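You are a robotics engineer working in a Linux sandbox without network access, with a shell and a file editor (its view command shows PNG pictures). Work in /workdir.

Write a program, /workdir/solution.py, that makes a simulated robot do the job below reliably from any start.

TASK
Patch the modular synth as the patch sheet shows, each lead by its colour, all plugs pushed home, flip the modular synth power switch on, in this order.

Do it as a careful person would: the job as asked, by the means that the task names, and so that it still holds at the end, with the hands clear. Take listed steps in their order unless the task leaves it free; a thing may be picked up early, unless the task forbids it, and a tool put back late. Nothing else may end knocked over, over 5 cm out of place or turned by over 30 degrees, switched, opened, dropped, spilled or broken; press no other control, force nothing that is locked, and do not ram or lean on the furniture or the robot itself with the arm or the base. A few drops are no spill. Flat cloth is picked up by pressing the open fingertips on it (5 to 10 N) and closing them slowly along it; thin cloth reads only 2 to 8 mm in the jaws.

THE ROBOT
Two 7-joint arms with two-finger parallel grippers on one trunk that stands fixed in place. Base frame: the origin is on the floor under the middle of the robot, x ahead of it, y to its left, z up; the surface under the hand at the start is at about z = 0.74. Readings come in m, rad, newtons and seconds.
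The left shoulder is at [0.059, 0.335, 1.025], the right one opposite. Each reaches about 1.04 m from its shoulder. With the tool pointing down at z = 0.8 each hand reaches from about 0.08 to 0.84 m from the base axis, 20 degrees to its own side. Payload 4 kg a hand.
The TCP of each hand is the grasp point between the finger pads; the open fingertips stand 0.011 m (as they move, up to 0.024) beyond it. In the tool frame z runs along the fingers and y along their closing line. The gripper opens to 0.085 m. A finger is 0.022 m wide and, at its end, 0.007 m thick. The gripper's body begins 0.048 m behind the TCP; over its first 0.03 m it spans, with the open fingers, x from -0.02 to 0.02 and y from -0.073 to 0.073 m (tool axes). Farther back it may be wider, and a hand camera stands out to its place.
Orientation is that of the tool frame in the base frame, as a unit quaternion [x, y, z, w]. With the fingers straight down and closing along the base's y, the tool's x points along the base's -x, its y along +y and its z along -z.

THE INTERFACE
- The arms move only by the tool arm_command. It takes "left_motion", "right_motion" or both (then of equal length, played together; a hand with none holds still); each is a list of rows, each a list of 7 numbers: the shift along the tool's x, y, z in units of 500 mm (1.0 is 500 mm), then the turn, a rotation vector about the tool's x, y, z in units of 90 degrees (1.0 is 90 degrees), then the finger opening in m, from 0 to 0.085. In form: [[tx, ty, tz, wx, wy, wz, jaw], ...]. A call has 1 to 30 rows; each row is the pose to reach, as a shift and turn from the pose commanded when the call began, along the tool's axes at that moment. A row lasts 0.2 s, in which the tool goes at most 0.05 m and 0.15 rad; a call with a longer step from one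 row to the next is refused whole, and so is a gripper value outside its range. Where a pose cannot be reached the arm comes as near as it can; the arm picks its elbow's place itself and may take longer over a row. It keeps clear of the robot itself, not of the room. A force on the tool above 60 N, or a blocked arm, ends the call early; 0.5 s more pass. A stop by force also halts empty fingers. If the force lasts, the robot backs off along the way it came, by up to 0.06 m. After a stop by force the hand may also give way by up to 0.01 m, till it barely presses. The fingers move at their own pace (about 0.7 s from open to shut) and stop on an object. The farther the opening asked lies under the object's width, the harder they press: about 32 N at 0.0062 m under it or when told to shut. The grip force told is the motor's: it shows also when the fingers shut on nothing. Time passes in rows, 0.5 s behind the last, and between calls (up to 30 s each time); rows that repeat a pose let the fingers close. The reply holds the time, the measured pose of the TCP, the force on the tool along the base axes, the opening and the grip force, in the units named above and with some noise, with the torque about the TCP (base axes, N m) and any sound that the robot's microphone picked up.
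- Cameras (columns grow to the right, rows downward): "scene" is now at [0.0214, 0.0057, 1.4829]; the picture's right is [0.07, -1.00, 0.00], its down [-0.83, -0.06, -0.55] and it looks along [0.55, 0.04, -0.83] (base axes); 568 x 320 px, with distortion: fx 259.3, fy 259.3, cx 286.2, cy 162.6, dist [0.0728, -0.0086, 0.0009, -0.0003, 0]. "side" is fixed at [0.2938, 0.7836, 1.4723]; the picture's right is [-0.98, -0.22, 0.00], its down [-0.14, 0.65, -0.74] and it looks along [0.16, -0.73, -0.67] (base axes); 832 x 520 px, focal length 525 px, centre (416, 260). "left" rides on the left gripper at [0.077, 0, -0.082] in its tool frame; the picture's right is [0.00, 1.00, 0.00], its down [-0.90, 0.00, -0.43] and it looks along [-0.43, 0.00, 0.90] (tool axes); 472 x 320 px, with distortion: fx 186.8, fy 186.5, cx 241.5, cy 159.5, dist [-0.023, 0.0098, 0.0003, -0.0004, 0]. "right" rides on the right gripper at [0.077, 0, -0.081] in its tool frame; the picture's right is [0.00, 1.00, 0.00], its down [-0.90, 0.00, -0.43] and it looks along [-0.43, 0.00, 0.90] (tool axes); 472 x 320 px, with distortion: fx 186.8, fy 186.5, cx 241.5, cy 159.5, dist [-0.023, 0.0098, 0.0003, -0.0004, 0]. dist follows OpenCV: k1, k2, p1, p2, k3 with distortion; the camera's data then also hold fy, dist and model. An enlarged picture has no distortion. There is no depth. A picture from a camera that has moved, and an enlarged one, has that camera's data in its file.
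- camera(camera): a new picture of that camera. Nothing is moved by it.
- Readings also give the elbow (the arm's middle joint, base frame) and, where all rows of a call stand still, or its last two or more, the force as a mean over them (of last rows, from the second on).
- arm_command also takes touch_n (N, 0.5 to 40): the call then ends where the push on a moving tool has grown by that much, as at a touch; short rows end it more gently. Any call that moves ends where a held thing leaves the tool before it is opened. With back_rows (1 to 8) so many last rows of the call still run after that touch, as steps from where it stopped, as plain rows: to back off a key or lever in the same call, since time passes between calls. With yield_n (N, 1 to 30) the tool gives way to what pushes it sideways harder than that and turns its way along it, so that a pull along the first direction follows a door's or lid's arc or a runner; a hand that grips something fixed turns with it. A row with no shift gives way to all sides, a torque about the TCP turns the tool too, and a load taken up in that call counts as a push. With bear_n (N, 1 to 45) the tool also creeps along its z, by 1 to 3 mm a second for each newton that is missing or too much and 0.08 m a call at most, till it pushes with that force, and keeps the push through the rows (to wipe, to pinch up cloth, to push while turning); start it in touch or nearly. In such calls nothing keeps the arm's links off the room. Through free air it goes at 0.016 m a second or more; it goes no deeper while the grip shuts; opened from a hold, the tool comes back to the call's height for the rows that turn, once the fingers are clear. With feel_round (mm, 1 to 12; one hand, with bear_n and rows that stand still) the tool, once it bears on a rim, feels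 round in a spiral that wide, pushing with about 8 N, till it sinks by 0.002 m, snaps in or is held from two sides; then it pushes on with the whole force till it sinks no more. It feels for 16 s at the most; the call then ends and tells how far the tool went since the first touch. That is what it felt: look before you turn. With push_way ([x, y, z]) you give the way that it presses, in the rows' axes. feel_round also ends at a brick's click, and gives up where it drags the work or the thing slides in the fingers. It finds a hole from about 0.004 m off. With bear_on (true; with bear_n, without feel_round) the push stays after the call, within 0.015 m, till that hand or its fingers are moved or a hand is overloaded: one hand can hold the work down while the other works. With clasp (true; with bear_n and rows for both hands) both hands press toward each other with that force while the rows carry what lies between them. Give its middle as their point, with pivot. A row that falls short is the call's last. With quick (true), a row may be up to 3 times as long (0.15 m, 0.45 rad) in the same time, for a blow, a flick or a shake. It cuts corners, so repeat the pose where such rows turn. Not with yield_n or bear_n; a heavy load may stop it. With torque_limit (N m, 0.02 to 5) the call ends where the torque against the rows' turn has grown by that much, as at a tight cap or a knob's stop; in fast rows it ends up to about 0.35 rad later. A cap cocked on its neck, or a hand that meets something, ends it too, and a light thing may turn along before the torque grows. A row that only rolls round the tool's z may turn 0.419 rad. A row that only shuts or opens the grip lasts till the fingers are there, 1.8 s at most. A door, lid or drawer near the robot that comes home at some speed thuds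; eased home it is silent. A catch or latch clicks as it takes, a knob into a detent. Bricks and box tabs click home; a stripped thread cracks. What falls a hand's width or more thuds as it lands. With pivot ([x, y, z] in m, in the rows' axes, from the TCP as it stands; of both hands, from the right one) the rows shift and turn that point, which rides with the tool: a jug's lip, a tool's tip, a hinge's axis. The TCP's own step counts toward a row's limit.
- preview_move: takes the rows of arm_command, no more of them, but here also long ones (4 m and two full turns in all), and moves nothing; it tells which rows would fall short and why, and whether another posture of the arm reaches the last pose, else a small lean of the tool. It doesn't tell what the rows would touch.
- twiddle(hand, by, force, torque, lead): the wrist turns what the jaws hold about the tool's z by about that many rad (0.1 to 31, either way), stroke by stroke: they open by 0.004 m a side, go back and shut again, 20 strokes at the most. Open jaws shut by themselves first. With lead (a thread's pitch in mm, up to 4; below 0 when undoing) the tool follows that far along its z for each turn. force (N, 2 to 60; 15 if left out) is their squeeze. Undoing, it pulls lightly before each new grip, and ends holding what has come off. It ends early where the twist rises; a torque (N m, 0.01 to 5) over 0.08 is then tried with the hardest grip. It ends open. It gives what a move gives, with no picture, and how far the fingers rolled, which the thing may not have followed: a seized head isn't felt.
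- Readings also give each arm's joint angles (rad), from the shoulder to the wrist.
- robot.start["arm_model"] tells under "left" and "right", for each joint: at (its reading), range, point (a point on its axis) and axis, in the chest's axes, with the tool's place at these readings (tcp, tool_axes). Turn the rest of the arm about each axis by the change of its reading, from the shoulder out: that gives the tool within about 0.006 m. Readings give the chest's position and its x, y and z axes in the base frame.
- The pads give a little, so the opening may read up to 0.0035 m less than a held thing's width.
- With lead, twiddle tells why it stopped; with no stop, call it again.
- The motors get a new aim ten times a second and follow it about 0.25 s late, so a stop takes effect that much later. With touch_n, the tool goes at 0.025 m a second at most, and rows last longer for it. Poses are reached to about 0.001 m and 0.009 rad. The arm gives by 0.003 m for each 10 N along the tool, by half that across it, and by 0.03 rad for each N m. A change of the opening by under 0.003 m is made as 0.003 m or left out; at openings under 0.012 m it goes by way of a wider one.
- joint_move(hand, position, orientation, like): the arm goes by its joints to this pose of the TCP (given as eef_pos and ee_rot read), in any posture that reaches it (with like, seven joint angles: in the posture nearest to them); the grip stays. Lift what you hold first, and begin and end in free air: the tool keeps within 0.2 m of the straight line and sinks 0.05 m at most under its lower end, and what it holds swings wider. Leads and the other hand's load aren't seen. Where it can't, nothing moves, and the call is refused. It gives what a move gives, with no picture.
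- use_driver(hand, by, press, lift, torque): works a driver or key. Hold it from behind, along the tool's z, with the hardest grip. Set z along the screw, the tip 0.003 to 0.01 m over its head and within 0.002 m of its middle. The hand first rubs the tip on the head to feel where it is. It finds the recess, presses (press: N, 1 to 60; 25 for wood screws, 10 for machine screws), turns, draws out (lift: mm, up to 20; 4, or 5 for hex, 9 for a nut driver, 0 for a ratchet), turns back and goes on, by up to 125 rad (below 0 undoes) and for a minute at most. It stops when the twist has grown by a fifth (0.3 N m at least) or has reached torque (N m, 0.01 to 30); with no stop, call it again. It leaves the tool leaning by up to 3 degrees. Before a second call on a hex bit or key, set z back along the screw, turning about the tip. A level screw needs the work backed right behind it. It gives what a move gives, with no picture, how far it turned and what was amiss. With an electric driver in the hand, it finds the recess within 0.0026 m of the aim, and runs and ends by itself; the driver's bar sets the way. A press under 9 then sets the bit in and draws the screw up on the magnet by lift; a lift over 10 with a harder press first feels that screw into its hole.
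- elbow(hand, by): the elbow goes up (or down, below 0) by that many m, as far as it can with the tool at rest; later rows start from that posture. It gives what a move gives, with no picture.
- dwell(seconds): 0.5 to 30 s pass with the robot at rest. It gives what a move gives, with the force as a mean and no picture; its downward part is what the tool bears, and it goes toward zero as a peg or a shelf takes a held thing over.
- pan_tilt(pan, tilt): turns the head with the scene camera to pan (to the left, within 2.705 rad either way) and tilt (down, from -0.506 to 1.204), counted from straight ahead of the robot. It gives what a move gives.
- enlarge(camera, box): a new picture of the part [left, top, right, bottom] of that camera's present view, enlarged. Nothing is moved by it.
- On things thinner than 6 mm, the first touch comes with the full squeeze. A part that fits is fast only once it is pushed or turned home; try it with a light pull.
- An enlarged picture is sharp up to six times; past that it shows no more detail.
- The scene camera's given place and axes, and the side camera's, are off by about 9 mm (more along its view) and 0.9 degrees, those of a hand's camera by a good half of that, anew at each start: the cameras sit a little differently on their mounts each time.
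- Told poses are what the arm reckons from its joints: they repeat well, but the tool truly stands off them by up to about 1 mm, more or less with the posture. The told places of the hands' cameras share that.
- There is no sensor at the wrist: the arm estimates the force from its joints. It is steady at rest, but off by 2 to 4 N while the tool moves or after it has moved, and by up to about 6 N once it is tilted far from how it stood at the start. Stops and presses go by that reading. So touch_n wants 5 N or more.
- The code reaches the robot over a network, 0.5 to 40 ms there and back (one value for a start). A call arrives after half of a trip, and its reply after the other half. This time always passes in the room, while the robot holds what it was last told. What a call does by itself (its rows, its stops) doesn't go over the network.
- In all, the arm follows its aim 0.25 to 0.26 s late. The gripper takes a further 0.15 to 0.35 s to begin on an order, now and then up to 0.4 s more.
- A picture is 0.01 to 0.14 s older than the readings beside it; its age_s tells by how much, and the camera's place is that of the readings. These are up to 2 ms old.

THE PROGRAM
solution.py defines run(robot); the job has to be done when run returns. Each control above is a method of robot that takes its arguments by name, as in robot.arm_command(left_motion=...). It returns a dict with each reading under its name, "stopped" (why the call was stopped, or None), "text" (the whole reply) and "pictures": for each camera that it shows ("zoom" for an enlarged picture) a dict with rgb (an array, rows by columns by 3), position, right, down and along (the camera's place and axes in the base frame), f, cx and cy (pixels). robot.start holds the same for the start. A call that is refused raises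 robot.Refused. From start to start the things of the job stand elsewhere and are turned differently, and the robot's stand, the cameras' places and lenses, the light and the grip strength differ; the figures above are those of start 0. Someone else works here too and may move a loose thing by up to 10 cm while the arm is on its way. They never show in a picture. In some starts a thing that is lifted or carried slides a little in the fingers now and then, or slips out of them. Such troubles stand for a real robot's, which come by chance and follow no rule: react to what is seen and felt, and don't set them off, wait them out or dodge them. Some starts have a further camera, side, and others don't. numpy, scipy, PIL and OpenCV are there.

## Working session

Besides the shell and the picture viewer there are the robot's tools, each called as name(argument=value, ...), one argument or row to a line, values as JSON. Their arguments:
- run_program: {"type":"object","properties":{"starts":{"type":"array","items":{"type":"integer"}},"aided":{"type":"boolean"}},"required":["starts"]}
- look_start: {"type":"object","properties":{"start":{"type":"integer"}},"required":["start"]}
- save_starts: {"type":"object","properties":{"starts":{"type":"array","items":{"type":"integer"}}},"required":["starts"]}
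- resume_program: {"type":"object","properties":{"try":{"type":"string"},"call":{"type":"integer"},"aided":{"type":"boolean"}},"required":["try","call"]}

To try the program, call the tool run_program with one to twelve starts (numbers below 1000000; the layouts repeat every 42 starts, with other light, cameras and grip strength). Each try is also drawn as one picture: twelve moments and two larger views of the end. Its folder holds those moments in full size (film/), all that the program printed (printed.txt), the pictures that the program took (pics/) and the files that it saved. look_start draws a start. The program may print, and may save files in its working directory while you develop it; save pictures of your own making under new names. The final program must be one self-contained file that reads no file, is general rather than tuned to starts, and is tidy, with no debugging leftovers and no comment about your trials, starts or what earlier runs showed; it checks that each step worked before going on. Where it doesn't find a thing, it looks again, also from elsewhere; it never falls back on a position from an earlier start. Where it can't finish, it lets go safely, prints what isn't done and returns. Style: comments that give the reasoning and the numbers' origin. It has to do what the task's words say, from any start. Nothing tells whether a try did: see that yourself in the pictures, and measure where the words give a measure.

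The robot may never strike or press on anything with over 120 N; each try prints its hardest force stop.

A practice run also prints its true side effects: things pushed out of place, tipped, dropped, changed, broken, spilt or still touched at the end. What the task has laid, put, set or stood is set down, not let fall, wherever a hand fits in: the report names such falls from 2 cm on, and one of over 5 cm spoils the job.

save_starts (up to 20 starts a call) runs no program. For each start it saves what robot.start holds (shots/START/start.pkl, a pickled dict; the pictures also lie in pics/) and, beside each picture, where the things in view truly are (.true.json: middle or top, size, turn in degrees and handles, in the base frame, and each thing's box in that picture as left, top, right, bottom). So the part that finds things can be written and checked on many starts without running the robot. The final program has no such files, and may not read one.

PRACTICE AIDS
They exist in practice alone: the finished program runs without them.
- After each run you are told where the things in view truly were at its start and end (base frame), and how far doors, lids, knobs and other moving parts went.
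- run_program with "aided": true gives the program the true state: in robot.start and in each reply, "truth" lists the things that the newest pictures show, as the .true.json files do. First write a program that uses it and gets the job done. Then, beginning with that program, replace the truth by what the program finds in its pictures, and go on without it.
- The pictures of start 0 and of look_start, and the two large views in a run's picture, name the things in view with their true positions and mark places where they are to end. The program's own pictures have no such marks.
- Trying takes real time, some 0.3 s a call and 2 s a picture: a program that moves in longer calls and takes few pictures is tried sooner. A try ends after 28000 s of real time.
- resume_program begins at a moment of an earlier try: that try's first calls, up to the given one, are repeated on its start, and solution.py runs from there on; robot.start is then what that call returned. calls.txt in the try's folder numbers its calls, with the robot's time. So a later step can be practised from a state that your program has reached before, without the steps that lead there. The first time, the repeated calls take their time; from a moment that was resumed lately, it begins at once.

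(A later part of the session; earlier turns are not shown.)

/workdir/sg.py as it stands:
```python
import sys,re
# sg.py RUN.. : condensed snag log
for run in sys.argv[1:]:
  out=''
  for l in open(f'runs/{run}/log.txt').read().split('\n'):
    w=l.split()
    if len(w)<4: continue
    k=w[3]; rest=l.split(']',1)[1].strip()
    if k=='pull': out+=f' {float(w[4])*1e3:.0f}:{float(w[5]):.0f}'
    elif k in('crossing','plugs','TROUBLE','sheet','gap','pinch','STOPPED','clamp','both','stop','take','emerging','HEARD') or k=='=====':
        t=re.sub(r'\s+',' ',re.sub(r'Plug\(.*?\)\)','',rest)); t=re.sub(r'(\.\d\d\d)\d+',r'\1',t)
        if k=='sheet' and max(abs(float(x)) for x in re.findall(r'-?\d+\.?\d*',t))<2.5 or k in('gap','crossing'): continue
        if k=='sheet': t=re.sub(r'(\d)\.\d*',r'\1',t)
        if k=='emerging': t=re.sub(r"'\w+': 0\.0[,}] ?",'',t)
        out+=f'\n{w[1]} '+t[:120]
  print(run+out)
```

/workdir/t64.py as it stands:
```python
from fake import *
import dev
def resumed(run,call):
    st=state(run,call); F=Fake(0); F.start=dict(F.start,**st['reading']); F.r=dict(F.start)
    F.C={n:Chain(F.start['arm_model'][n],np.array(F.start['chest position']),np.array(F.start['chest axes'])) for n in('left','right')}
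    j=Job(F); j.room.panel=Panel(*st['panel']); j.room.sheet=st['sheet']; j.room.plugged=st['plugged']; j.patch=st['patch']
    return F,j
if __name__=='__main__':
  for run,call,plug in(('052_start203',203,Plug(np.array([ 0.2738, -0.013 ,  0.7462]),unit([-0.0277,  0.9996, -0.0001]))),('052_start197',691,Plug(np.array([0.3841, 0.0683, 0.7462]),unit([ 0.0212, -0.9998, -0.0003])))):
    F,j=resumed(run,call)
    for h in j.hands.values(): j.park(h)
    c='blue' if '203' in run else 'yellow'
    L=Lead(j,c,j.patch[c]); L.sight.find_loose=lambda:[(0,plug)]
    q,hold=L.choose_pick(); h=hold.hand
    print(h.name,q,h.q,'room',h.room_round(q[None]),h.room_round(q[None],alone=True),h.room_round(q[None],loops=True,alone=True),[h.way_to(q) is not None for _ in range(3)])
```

```bash
cd /workdir && export OMP_NUM_THREADS=1; python sg.py 056_start23 056_start3 056_start38 | cut -c1-170 | head -150; ls runs/056_start23/state*snag* runs/056_start3/state*snag* runs/056_start38/state*snag*
```

```text
056_start23
c43 emerging {'red': 0.43, 'pink': 1.0}
c46 plugs ['pink'] [ 0.116 -0.079 0.002] [-0.162 0.038 0.002] 0.087 0.218 0.085
c46 take right 17.416 [ 0.288 -0.065 -0.955] 0 0.022 [ 0.294 0.026 -0.955]
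c65 sheet [ 2 3 -0] -0
c73 pinch 0.004 [-2.1 0.9 0.3] [ 0.038 -0.953 -0.299] 1:8 3:11 7:19 14:20 22:21 31:24 38:27 47:28 56:30 64:28 69:32 73:32 79:32
c105 sheet [ 12 -17 0] 6
c108 plugs ['pink'] [ 0.039 -0.078 0.002] [-0.208 0.087 0.002] 0.094 0.155 0.144
c109 take left 8.902 [ 0.000 0.000 -1. ] -0.3 0.028 [ 0.157 0.459 -0.874]
c137 sheet [-1 -3 0] 0
c139 plugs ['pink'] [ 0.042 -0.077 0.002] [ 0.039 -0.001 0.002] 0.088 0.151 0.128
c139 TROUBLE the lead under the stand cannot be reached
c148 plugs ['pink'] [ 0.042 -0.077 0.002] [ 0.039 -0.001 0.002] 0.088 0.151 0.128
c148 TROUBLE the lead under the stand cannot be reached
c157 plugs ['pink'] [ 0.042 -0.077 0.002] [ 0.039 -0.001 0.002] 0.088 0.151 0.128
c157 TROUBLE the lead under the stand cannot be reached
c166 plugs ['pink'] [ 0.042 -0.077 0.002] [ 0.039 -0.001 0.002] 0.088 0.151 0.128
c166 TROUBLE the lead under the stand cannot be reached
c175 plugs ['pink'] [ 0.042 -0.077 0.002] [ 0.039 -0.001 0.002] 0.088 0.151 0.128
c175 TROUBLE the lead under the stand cannot be reached
c184 plugs ['pink'] [ 0.042 -0.077 0.002] [ 0.039 -0.001 0.002] 0.088 0.151 0.128
c184 TROUBLE the lead under the stand cannot be reached
c193 plugs ['pink'] [ 0.042 -0.077 0.002] [ 0.039 -0.001 0.002] 0.088 0.151 0.128
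c193 TROUBLE the lead under the stand cannot be reached
c201 ===== green
c211 emerging {'red': 0.33, 'pink': 1.0}
c269 HEARD : snap
c287 HEARD : snap
c294 ===== blue
c306 emerging {'red': 0.36, 'pink': 1.0}
c367 HEARD : snap
c389 HEARD : snap
c395 ===== purple
c408 emerging {'red': 0.43, 'pink': 1.0}
c464 HEARD : snap
c490 HEARD : snap
c495 ===== red
c508 emerging {'red': 0.42, 'pink': 1.0}
c567 HEARD : snap
c589 HEARD : snap
c595 ===== pink
c595 ===== orange
c608 emerging {'red': 0.41, 'pink': 1.0}
c671 HEARD : snap
c696 HEARD : snap
c701 ===== yellow
c715 emerging {'red': 0.43, 'pink': 1.0}
c775 HEARD : snap
c798 HEARD : snap
c816 ===== pink
c825 ===== pink
056_start3
c43 emerging {'blue': 0.2, 'red': 0.62, 'pink': 1.0}
c48 plugs ['pink'] [ 0.032 -0.035 0.002] [-0.259 0.046 0.002] 0.033 0.075 0.231
c49 take left 9.543 [-0.000 -0.000 -1. ] -0.55 0.034 [ 0.301 0.383 -0.872]
c75 plugs ['pink'] [ 0.028 -0.044 0.002] [0.127 0.012 0.002] 0.032 0.075 0.164
c76 TROUBLE the lead under the stand cannot be reached
c85 plugs ['pink'] [ 0.028 -0.044 0.002] [0.127 0.012 0.002] 0.032 0.075 0.164
c86 TROUBLE the lead under the stand cannot be reached
c95 plugs ['pink'] [ 0.027 -0.044 0.002] [0.126 0.012 0.002] 0.032 0.075 0.164
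c96 take left 9.195 [ 0.252 -0.153 -0.955] 0 0.022 [ 0.292 -0.040 -0.955]
c120 sheet [-11 -2 0] 2
c122 plugs ['pink'] [ 0.026 -0.040 0.002] [ 0.132 -0.011 0.002] 0.031 0.072 0.169
c123 take left 8.015 [ 0.274 -0.109 -0.955] 0 0.022 [ 0.294 -0.025 -0.955]
c147 sheet [-14 -3 -0] 3
c149 plugs ['pink'] [ 0.136 -0.042 0.002] [ 0.023 -0.045 0.002] 0.03 0.176 0.071
c149 TROUBLE the lead under the stand cannot be reached
c158 plugs ['pink'] [ 0.136 -0.042 0.002] [ 0.023 -0.045 0.002] 0.03 0.176 0.071
c158 TROUBLE the lead under the stand cannot be reached
c167 plugs ['pink'] [ 0.136 -0.042 0.002] [ 0.023 -0.045 0.002] 0.03 0.176 0.071
c167 TROUBLE the lead under the stand cannot be reached
c176 plugs ['pink'] [ 0.136 -0.042 0.002] [ 0.023 -0.045 0.002] 0.03 0.176 0.071
c176 TROUBLE the lead under the stand cannot be reached
c184 ===== green
c194 emerging {'red': 0.46, 'pink': 1.0}
c252 HEARD : snap
c272 HEARD : snap
c278 ===== blue
c290 emerging {'red': 0.45, 'pink': 1.0}
c350 HEARD : snap
c373 HEARD : snap
c379 ===== purple
c391 emerging {'red': 0.42, 'pink': 1.0}
c450 HEARD : snap
c474 HEARD : snap
c479 ===== red
c492 emerging {'red': 0.44, 'pink': 1.0}
c574 HEARD : snap
c594 HEARD : snap
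c599 ===== pink
c599 ===== orange
c612 emerging {'red': 0.44, 'pink': 1.0}
c699 HEARD : snap
c723 HEARD : snap
c727 ===== yellow
c741 emerging {'red': 0.48, 'pink': 1.0}
c813 HEARD : snap
c837 HEARD : snap
c855 ===== pink
c864 ===== pink
056_start38
c43 emerging {'purple': 1.0, 'pink': 0.81}
c47 plugs ['purple'] [ 0.036 -0.021 0.002] [-0.256 0.056 0.002] 0.046 0.085 0.218
c48 take left 3.29 [ 0. 0.000 -1. ] 0 0.022 [-0. 0. -1.]
c75 plugs ['purple'] [ 0.035 -0.019 0.002] [0.123 0.025 0.002] 0.046 0.083 0.175
c75 take left 19.608 [-0. -0.000 -1. ] 0 0.022 [-0.002 -0.422 -0.906]
c93 stop 9.001 [ 0.677 0.461 -0.573] 6:5 10:8 12:16 25:15 26:21 47:14 49:20 70:16 72:22 74:27 81:30 112:17
c133 sheet [-7 15 -0] -8
c135 plugs ['purple'] [0.105 0.024 0.002] [0.008 0.102 0.002] 0.048 0.156 0.123
c136 take left 1.066 [ 0. -0. -1.] 0 0.022 [-0. 0. -1.]
c145 TROUBLE the fingers missed the plug
c157 plugs ['purple'] [0.104 0.024 0.002] [0.010 0.100 0.002] 0.048 0.156 0.121
c158 take left 1.022 [ 0.000 -0.000 -1. ] 0 0.022 [-0. 0. -1.]
c167 TROUBLE the fingers missed the plug
c179 plugs ['purple'] [0.104 0.024 0.002] [0.012 0.100 0.002] 0.048 0.155 0.122
c180 take left 0.991 [ 0. -0. -1.] 0 0.022 [-0. 0. -1.]
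c189 TROUBLE the fingers missed the plug
c201 plugs ['purple'] [0.104 0.024 0.002] [0.013 0.100 0.002] 0.048 0.155 0.122
c202 take left 0.989 [ 0.000 -0.000 -1. ] 0 0.022 [-0. 0. -1.]
c211 TROUBLE the fingers missed the plug
c223 plugs ['purple'] [0.104 0.024 0.002] [0.014 0.099 0.002] 0.048 0.155 0.122
c224 take left 1.000 [ 0.000 -0.000 -1. ] 0 0.022 [-0. 0. -1.]
c233 TROUBLE the fingers missed the plug
c245 plugs ['purple'] [0.104 0.024 0.002] [0.015 0.099 0.002] 0.048 0.155 0.121
c246 take left 0.988 [ 0.000 -0.000 -1. ] 0 0.022 [-0. 0. -1.]
c255 TROUBLE the fingers missed the plug
c267 plugs ['purple'] [0.104 0.024 0.002] [0.017 0.098 0.002] 0.048 0.155 0.121
c268 take left 0.976 [ 0.000 -0.000 -1. ] 0 0.022 [-0. 0. -1.]
c277 TROUBLE the fingers missed the plug
c289 ===== green
c299 emerging {'blue': 0.59, 'purple': 1.0, 'pink': 0.74}
c357 HEARD : snap
c377 HEARD : snap
c382 ===== blue
c394 emerging {'blue': 0.59, 'purple': 0.99, 'pink': 0.77}
c454 HEARD : snap
c473 HEARD : snap
c478 ===== purple
c478 ===== red
c490 emerging {'blue': 0.6, 'purple': 0.99, 'pink': 0.75}
c549 HEARD : snap
c568 HEARD : snap
c574 ===== pink
c586 emerging {'blue': 0.59, 'purple': 0.98, 'pink': 0.75}
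c592 emerging {'blue': 0.6, 'purple': 0.98, 'pink': 0.76}
c605 TROUBLE a plug of the lead under the stand is not to be seen
c629 TROUBLE a plug of the lead under the stand is not to be seen
c653 TROUBLE a plug of the lead under the stand is not to be seen
c677 TROUBLE a plug of the lead under the stand is not to be seen
c701 TROUBLE a plug of the lead under the stand is not to be seen
runs/056_start23/state0044_snag.pkl
runs/056_start23/state0106_snag.pkl
runs/056_start23/state0138_snag.pkl
runs/056_start23/state0147_snag.pkl
runs/056_start23/state0156_snag.pkl
runs/056_start23/state0165_snag.pkl
runs/056_start23/state0174_snag.pkl
runs/056_start23/state0183_snag.pkl
runs/056_start23/state0192_snag.pkl
runs/056_start3/state0044_snag.pkl
runs/056_start3/state0074_snag.pkl
runs/056_start3/state0084_snag.pkl
runs/056_start3/state0094_snag.pkl
runs/056_start3/state0121_snag.pkl
runs/056_start3/state0148_snag.pkl
runs/056_start3/state0157_snag.pkl
runs/056_start3/state0166_snag.pkl
runs/056_start3/state0175_snag.pkl
runs/056_start38/state0044_snag.pkl
runs/056_start38/state0074_snag.pkl
runs/056_start38/state0134_snag.pkl
runs/056_start38/state0156_snag.pkl
runs/056_start38/state0178_snag.pkl
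runs/056_start38/state0200_snag.pkl
runs/056_start38/state0222_snag.pkl
runs/056_start38/state0244_snag.pkl
runs/056_start38/state0266_snag.pkl
runs/056_start38/state0593_snag.pkl
runs/056_start38/state0617_snag.pkl
runs/056_start38/state0641_snag.pkl
runs/056_start38/state0665_snag.pkl
runs/056_start38/state0689_snag.pkl
runs/056_start38/state0713_snag.pkl
runs/056_start38/state0737_snag.pkl
runs/056_start38/state0761_snag.pkl
runs/056_start38/state0785_snag.pkl
```

```bash
cd /workdir && export OMP_NUM_THREADS=1; python td.py 3 056_start23:139:pink 056_start3:75:pink 056_start38:135:purple; cat td.py
```

```text
from t64 import *
# td.py cols RUN:call:colour ... top-down views in the stand's corner frame (sheet refitted on the latest sheet zoom)
def snag_at(run,call,colour):
    F,j=resumed(run,call); C=calls_of(run)
    L=[l for l in open(f'runs/{run}/log.txt') if l.split()[3:4]==['sheet'] and int(l.split()[1][1:])<=call]
    c=int(L[-1].split()[1][1:])
    sheet=find_sheet(vat(run,c-1,'scene'),j.room); j.room.sheet=fit_sheet(vat(run,c,'scene'),sheet)
    S=Snag.__new__(Snag); S.job,S.room=j,j.room; S.puller=j.hands['left']; S.stopper=j.hands['right']; S.colours=[colour]; S.depth=.03
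    return S,vat(run,max(k for k in C if k<=call),'scene')
if __name__=='__main__':
  ims=[]
  for a in sys.argv[2:]:
    run,call,colour=a.split(':'); S,v=snag_at(run,int(call),colour)
    g=np.stack(np.broadcast_arrays(np.arange(.22,-.2,-.001),np.arange(-.14,.12,.001)[:,None],0),-1)
    im=v.sample(S.place(g))[...,::-1].astype(np.uint8).copy(); m=v.sample(S.place(g),v.masks[colour])
    im[m>.5]=(0,255,0)
    im[140,:]//=2
    for o in(0,50,100): im[:,220-o]//=2
    cv2.putText(im,a,(5,15),0,.5,(255,255,255),1); ims.append(im)
  tile(ims,int(sys.argv[1]),'v/a.png')
```

View /workdir/v/a.png

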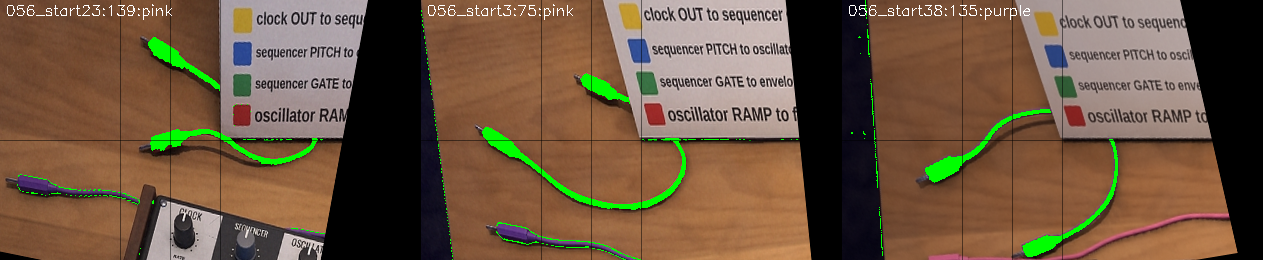

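```bash
cd /workdir && export OMP_NUM_THREADS=1; python sg.py 055_start23 055_start3 053_start3 056_start19 056_start8| cut -c1-190 | grep -v "HEARD\|=====\|emerging" | head -90; sed -n 1,214p src/40_hand.py
```

```text
055_start23 4:5 5:12 7:13 11:20 13:25 16:30 22:31 28:30 36:32 41:31 47:31 52:31 58:31 62:32 66:33 68:31 74:32 77:32 82:32 85:33 88:33 90:33 92:33 94:34 158:1
# ---------------------------------------------------------------- one hand

class Hand:
    """Moves one arm. Long moves go by joints, in postures planned here; short ones go straight."""

    def __init__(self, job, name):
        self.job, self.name, self.side = job, name, 1 if name == "left" else -1
        start = job.reading
        self.chain = Chain(start["arm_model"][name], np.array(start["chest position"]), np.array(start["chest axes"]))
        self.aim = self.pose
        self.jaw = min(self.gap, JAW_WIDE)
        self.other = None
        self.held = None        # the plug between the fingers, in tool axes

    def read(self, what):
        return self.job.reading[f"{self.name}_{what}"]

    @property
    def pose(self):
        return Pose(np.array(self.read("eef_pos")), Rotation.from_quat(self.read("ee_rot")).as_matrix())

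    @property
    def q(self):
        return np.array(self.read("joint angles"))

    @property
    def gap(self):
        return self.read("finger_gap")

    @property
    def force(self):
        return np.array(self.read("ft_force"))

    def outline(self):
        middles, radii = arm_outline(self.chain, self.q[None], self.gap)
        return middles[0], radii

    def room_round(self, q, loops=False, alone=False, skip=None):
        """Least room round the arm in each posture; the other arm counts as 12 mm stouter than it is."""
        middles, radii = arm_outline(self.chain, q, max(self.gap, JAW_NARROW))
        room = self.job.room.clearance(middles, radii, loops, skip)
        return room if alone else np.minimum(room, apart(middles, radii, *self.other.outline()) - 0.012)

    # -- straight moves

    def rows(self, pose, step, jaw):
        shift, turn = self.aim.R.T @ (pose.p - self.aim.p), turn_of(self.aim.R.T @ pose.R)
        n = min(26, int(max(norm(shift) / step, norm(turn) / 0.12)) + 1)
        return [[*(shift * k / n / 0.5).tolist(), *(turn * k / n / (np.pi / 2)).tolist(), float(jaw)] for k in range(1, n + 1)]

    def slide(self, pose, step=0.03, jaw=None, rest=0, **options):
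        """Straight to the pose, then so many rows at rest. Tells whether it got there unstopped."""
        self.jaw = self.jaw if jaw is None else jaw
        rows = self.rows(pose, step, self.jaw)
        reply = self.job.call("arm_command", **{f"{self.name}_motion": rows + rows[-1:] * rest}, **options)
        short = bool(reply["stopped"]) or "out of reach" in reply["text"]
        self.aim = self.pose if short or "bear_n" in options else pose
        if self.jaw == 0:
            self.check_hold()
        return not short

    def nudge(self, by, **options):
        return self.slide(shifted(self.aim, by), **options)

    def correct(self, goal):
        """From the measured pose to the goal: what the arm stands off its aim stays the same over a short way."""
        return self.slide(Pose(goal.p + self.aim.p - self.pose.p, goal.R @ self.pose.R.T @ self.aim.R), step=0.01, touch_n=20)

    def grip(self, jaw):
        self.slide(self.aim, jaw=jaw, rest=2)

    def drive(self, way, travel, force, sound):
        """Push or pull along way till the sound is heard, within that travel and force; then take the load off.
        Under load the arm gives by some 0.7 mm and 1.2 mrad a newton, enough to cock a pin in its jack,
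        so each step of 3 mm also sets the measured pose back on its line. Tells whether the sound came."""
        start, unloaded, before = self.pose, self.force, self.job.heard[sound]
        for _ in range(25):
            off = start.p - self.pose.p
            self.slide(Pose(self.aim.p + off + (0.003 - off @ way) * way, start.R @ self.pose.R.T @ self.aim.R), 0.0015, rest=2)
            log("push", (self.pose.p - start.p) @ way * 1e3, self.force, self.job.heard[sound] - before)
            if self.job.heard[sound] > before or (self.pose.p - start.p) @ way > travel or (unloaded - self.force) @ way > force:
                break
        self.slide(self.pose)
        return self.job.heard[sound] > before

    # -- moves by joints

    def swing(self, q):
        """To the posture q, all joints together; in pieces, since the robot refuses wide swings."""
        begin = self.q
        pieces = int(abs(q - begin).max() / 1.3) + 1
        for k in range(1, pieces + 1):
            self.joint_step(begin + (q - begin) * k / pieces)

    def joint_step(self, q, halvings=2):
        p, rot = (a[0] for a in self.chain.forward(q[None])[:2])
        try:
            reply = self.job.call("joint_move", hand=self.name, position=p.tolist(),
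                                  orientation=Rotation.from_matrix(rot).as_quat().tolist(), like=q.tolist())
        except Trouble:
            if not halvings:
                raise
            self.joint_step((self.q + q) / 2, halvings - 1)
            return self.joint_step(q, halvings - 1)
        self.aim = self.pose if reply["stopped"] else Pose(p, rot)
        if reply["stopped"] and norm(self.pose.p - p) > 0.01:
            raise Trouble(f"the {self.name} arm was stopped ({reply['stopped']})")

    def way_to(self, goal):
        """Postures that lead the empty hand to the posture goal, over the things on the table; None if there are none."""
        begin, table = self.q, self.job.room.table

        def spare(q):
            """Room to spare: to solid things, to the leads' loops, and to the bench, which holds things that
            are not modelled, so that the arm had better stay high and near the work."""
            middles = arm_outline(self.chain, q, self.gap)[0]
            bench = np.minimum(middles[..., 2] - table - 0.17, np.minimum(0.9 - abs(middles[..., 1]), middles[..., 0] + 0.25))
            return np.c_[self.room_round(q) - 0.02, self.room_round(q, loops=True) - 0.01, bench.min(1)]

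        ends = np.array([begin, goal])
        places, short = self.chain.forward(ends)[0], np.minimum(spare(ends), 0) - 0.004

        def clear(a, b):
            # Where an end of the way is short of room, so may be the postures near it.
            q = np.linspace(a, b, int(abs(b - a).max() / 0.06) + 2)
            away = norm(self.chain.forward(q)[0][:, None] - places)[..., None]
            return (spare(q) > np.minimum((short + [0.08, 0.2, 0.2] * away).min(1), 0)).all()

        if clear(begin, goal):
            return [goal]
        # Else grow ways from both ends through ever wider scattered postures, till one posture joins both.
        trees = [[begin]], [[goal]]
        for spread in np.linspace(0.1, 1.0, 500):
            via = begin + self.job.random.random() * (goal - begin) + self.job.random.normal(0, spread, 7)
            if self.chain.margin(via) < JOINT_MARGIN or not clear(via, via):
                continue
            links = []
            for tree in trees:
                nearest = [tree[0]] + sorted(tree[1:], key=lambda way: norm(way[-1] - via))[:2]
                links.append(next((way for way in nearest if clear(way[-1], via)), None))
                tree += [links[-1] + [via]] if links[-1] else []
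            if all(links):
                return links[0][1:] + [via] + links[1][::-1]
        return None

    def plan(self, poses, from_here=False, alone_from=99, skip=None):
        """Postures for a run of poses, begun in the present posture or else in any: (cost, postures) or None.
        From the pose numbered alone_from on, the other arm is taken to have made way."""
        steps, marks = steps_through([self.pose] * from_here + poses)
        shared = marks[alone_from] if alone_from < len(marks) else len(steps)

        def free(q, k):
            return self.room_round(q, alone=k >= shared, skip=skip) > 0.002

        if from_here:
            return thread(self.chain, steps, free, self.q[None])
        first = self.chain.postures(steps[0])
        if not len(first):
            return None
        first = first[free(first, 0)]
        return thread(self.chain, steps, free, first, 0.25 * abs(first - self.q).max(-1) + strain(self.chain, first))

    def best_plan(self, options, enough=3, **how):
        """Of options (cost, poses, ...), cheapest first, the best of the first few that can be done,
        as (cost, postures, option); None if none can."""
        plans = []
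        for option in self.job.ranked(options)[:60]:
            planned = self.plan(option[1], **how)
            if planned:
                plans.append((option[0] + planned[0], planned[1], option))
            if len(plans) == enough:
                break
        return min(plans, key=lambda plan: plan[0], default=None)

    def fly(self, posture, other_idle=False):
        """Empty-handed to the posture. An idle other hand is sent further aside if need be."""
        way = self.way_to(posture)
        if not way and other_idle:
            self.job.park(self.other, 0.46)
            way = self.way_to(posture)
        if not way:
            raise Trouble(f"the {self.name} hand has no clear way")
        for q in way:
            self.swing(q)

    def fly_to(self, poses):
        """Empty-handed to the first of these poses that can be reached."""
        planned = self.best_plan([(k, [pose]) for k, pose in enumerate(poses)], enough=1)
        if not planned:
            raise Trouble(f"the {self.name} hand cannot get there")
        self.fly(planned[1][0])

    def trace(self, postures):
        """Along planned postures (the first is the present one), leaving out those that lie on the way anyhow."""
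        p, rot = self.chain.forward(postures)[:2]

        def direct(i, j):
            way_p, way_rot = self.chain.forward(np.linspace(postures[i], postures[j], j - i + 1))[:2]
            return (abs(postures[j] - postures[i]).max() < 1.0 and norm(way_p - p[i:j + 1]).max() < 0.012
                    and (way_rot * rot[i:j + 1]).sum((1, 2)).min() > 2.98)

        i = 0
        while i < len(postures) - 1:
            i = max([i + 1] + [j for j in range(i + 2, len(postures)) if direct(i, j)])
            self.joint_step(postures[i])
            self.check_hold()
            self.other.check_hold()

    def check_hold(self):
        if self.held is not None and self.gap < EMPTY:
            self.held = None
            raise Trouble(f"the plug slipped from the {self.name} hand")

Traceback (most recent call last):
  File "/workdir/sg.py", line 5, in <module>
    for l in open(f'runs/{run}/log.txt').read().split('\n'):
             ~~~~^^^^^^^^^^^^^^^^^^^^^^^
FileNotFoundError: [Errno 2] No such file or directory: 'runs/055_start3/log.txt'
```

```bash
cd /workdir && export OMP_NUM_THREADS=1; python sg.py 054_start23 053_start3 056_start19 056_start8| cut -c1-190 | grep -v "HEARD\|=====\|emerging" | head -90
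```

```text
054_start23
c46 plugs ['pink'] [ 0.116 -0.079 0.002] [-0.162 0.038 0.002] 0.087 0.218 0.085
c46 take right 17.440 [ 0.287 -0.067 -0.955] 0 0.022 [ 0.294 0.026 -0.955]
c65 sheet [ 4 6 -0] -1
c71 pinch 0.005 [-2.4 2.1 0.5] [ 0.097 -0.949 -0.299] 1:7 2:15 6:18 12:23 20:25 29:29 37:29 47:31 54:32 65:34
c99 sheet [ 34 -12 0 ] 11
c102 plugs ['pink'] [ 0.038 -0.096 0.002] [-0.193 0.099 0.002] 0.074 0.148 0.155
c102 take left 8.732 [ 0.000 0.000 -1. ] -0.3 0.028 [ 0.313 0.524 -0.791]
c129 sheet [-5 -2 0] 1
c131 plugs ['pink'] [ 0.029 -0.104 0.002] [ 0.065 -0.012 0.002] -0.005 0.118 0.071
c133 take left 8.603 [-0. -0. -1.] -0.55 0.034 [ 0.56 -0.273 -0.782]
c160 sheet [-12 54 -0] -3
c162 plugs ['pink'] [ 0.063 -0.001 0.002] [0.058 0.031 0.002] 0.076 0.140 0.144
c164 clamp 5.158 [0.046 0.008 0.013] [ 0.177 -0.763 -0.621]
c177 both 0.003 [-0.8 0.2 0.9]
c181 stop 3.113 [ 0.688 0.16 -0.707] 5:5 5:12 7:17 13:19 15:25 17:29 20:35 22:36 25:36 27:37 30:37
c201 STOPPED stopped in row 4 (right hand): the arm was blocked (hand on something outside); the commanded pose is now the me 31:2
c214 sheet [-42 73 -0] -5
c227 sheet [ 19 -44 0] 1
c229 plugs ['pink'] [ 0.069 -0.004 0.002] [0.053 0.005 0.002] 0.059 0.128 0.114
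c231 take left 1.103 [-0.000 0.000 -1. ] 0 0.022 [-0. 0. -1.]
c242 TROUBLE the fingers missed the plug
c258 plugs ['pink'] [ 0.065 -0.000 0.002] [0.053 0.005 0.002] 0.059 0.125 0.114
c260 take left 0.856 [-0.000 0.000 -1. ] 0 0.022 [ 0.087 -0.413 -0.906]
c272 TROUBLE the fingers missed the plug
c288 plugs ['pink'] [ 0.065 -0.004 0.002] [0.053 0.005 0.002] 0.059 0.124 0.114
c290 take left 0.854 [-0.000 0.000 -1. ] 0 0.022 [ 0.087 -0.413 -0.906]
c304 TROUBLE the fingers missed the plug
c317 plugs ['pink'] [0.057 0.004 0.002] [0.053 0.005 0.002] 0.059 0.160 0.114
c319 take left 0.699 [ 0.000 -0.000 -1. ] 0 0.022 [-0. 0. -1.]
c329 TROUBLE the fingers missed the plug
c348 plugs ['pink'] [ 0.072 -0.002 0.002] [0.053 0.005 0.002] 0.059 0.131 0.114
c350 take left 1.016 [ 0.000 -0.000 -1. ] 0 0.022 [ 0.087 -0.413 -0.906]
c362 TROUBLE the fingers missed the plug
053_start3
c46 plugs ['pink'] [ 0.032 -0.035 0.002] [-0.259 0.046 0.002] 0.035 0.077 0.229
c48 take left 8.206 [ 0.278 -0.1 -0.955] 0 0.022 [ 0.292 -0.039 -0.955]
c72 sheet [-12 -5 0] 3
c75 plugs ['pink'] [ 0.031 -0.030 0.002] [-0.257 0.039 0.002] 0.035 0.076 0.226
c77 take left 24.735 [-0.000 -0.000 -1. ] -0.55 0.034 [ 0.413 -0.456 -0.787]
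c96 sheet [-2 2 0] 0
c96 stop 8.995 [ 0.817 0.391 -0.422] 4:4 10:7 12:12 21:15 27:17 32:22 34:26 40:29
c112 STOPPED stopped in row 5 (left hand): the arm was blocked; the commanded pose is now the measured one 50:-0
c130 sheet [-2 40 -0] -4
c133 plugs ['pink'] [ 0.064 -0.009 0.002] [-0.231 0.038 0.002] 0.033 0.101 0.202
c135 take left 4.474 [ 0.000 0.000 -1. ] 0 0.022 [ 0.291 0.380 -0.877]
c162 plugs ['pink'] [ 0.061 -0.009 0.002] [0.113 0.032 0.002] 0.039 0.103 0.161
c163 clamp 12.693 [-0.021 -0.015] [ 0.413 -0.762 -0.497]
c175 both 0.002 [ 0.4 -1.9 2.2]
c179 sheet [2 5 0] -0
c179 stop 8.615 [ 0.849 0.315 -0.422] 3:8 5:13 12:16 27:15 42:10 49:16 55:19 84:9 86:15 109:7 114:7
c209 sheet [ 1 13 0] -6
056_start19
c46 plugs ['pink'] [ 0.168 -0.120 0.002] [-0.091 0.037 0.002] 0.04 0.240 0.063
c46 take right 11.119 [-0. -0.000 -1. ] 0 0.022 [ 0.292 0.044 -0.955]
c63 sheet [ 3 4 -0] -1
c69 pinch 0.003 [-0.4 -2.7 2.7] [-0.170 -0.848 -0.501] 1:10 5:16 13:17 21:17 29:20 36:24 47:24 57:25 68:20 75:28
c98 sheet [-0 -9 0] 1
c101 plugs ['pink'] [ 0.095 -0.11 0.002] [-0.136 0.084 0.002] 0.019 0.159 0.145
c102 take left 8.331 [ 0.000 0.000 -1. ] -0.3 0.028 [ 0.170 0.455 -0.874 ]
c131 plugs ['pink'] [ 0.095 -0.111 0.002] [ 0.118 -0.003 0.002] 0.011 0.155 0.131
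c134 take left 5.363 [ 0. 0.000 -1. ] 0.3 0.028 [ 0.012 0.422 -0.906]
c162 plugs ['pink'] [ 0.124 -0.043 0.002] [ 0.117 -0.002 0.002] 0.012 0.147 0.131
c164 clamp 0.930 [ 0.086 -0.025 0.013] [ 0.13 -0.772 -0.621]
c176 both 0.003 [ 0.8 -2.1 -0.1]
c180 stop 0.157 [ 0.565 0.095 -0.819] 8:4 9:10 10:15 12:21 14:26 18:28 22:27 24:29 29:28 31:29
c198 STOPPED stopped in row 5 (right hand): the arm was blocked (hand on something outside); the commanded pose is now the me 31:-0
c210 sheet [-40 67 0] -7
c225 sheet [ 4 -5 -0] -0
c227 plugs ['pink'] [ 0.062 -0.007 0.002] [0.05 0.010 0.002] 0.005 0.068 0.056
c227 take left 10.488 [ 0. 0.000 -1. ] 0 0.022 [-0.030 -0.765 -0.642]
c245 stop 0.179 [ 0.573 0.023 -0.819] 12:-1 25:0 37:2 48:1 61:0 72:-0 84:1 96:1 109:3
c285 plugs ['pink'] [ 0.149 -0.012 0.002] [0.122 0.04 0.002] 0.005 0.154 0.136
c287 clamp 1.133 [0.086 0.002 0.013] [ 0.031 -0.782 -0.621]
c300 both 0.003 [-2.1 -2. -0.4]
c304 stop 0.179 [ 0.573 0.023 -0.819] 12:-2 24:-1 36:-1 48:2
c659 TROUBLE the plug does not go home
c675 TROUBLE the dangling plug is not to be seen
c685 TROUBLE the dangling plug is not to be seen
c694 TROUBLE the dangling plug is not to be seen
c703 TROUBLE the dangling plug is not to be seen
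c712 TROUBLE the dangling plug is not to be seen
c1371 TROUBLE the left hand has no clear way
c1486 TROUBLE the pin does not find the jack
056_start8
c46 plugs ['pink'] [ 0.151 -0.088 0.002] [-0.116 0.057 0.002] 0.016 0.189 0.115
c47 take left 4.929 [ 0. 0.000 -1. ] 0 0.022 [ 0.140 0.461 -0.876]
c75 plugs ['pink'] [ 0.151 -0.085 0.002] [0.088 0.015 0.002] 0.01 0.183 0.100
c77 clamp 2.330 [ 0.066 -0.02 0.013] [ 0.165 -0.765 -0.621]
c91 both 0.003 [0.1 0.4 1.6]
```

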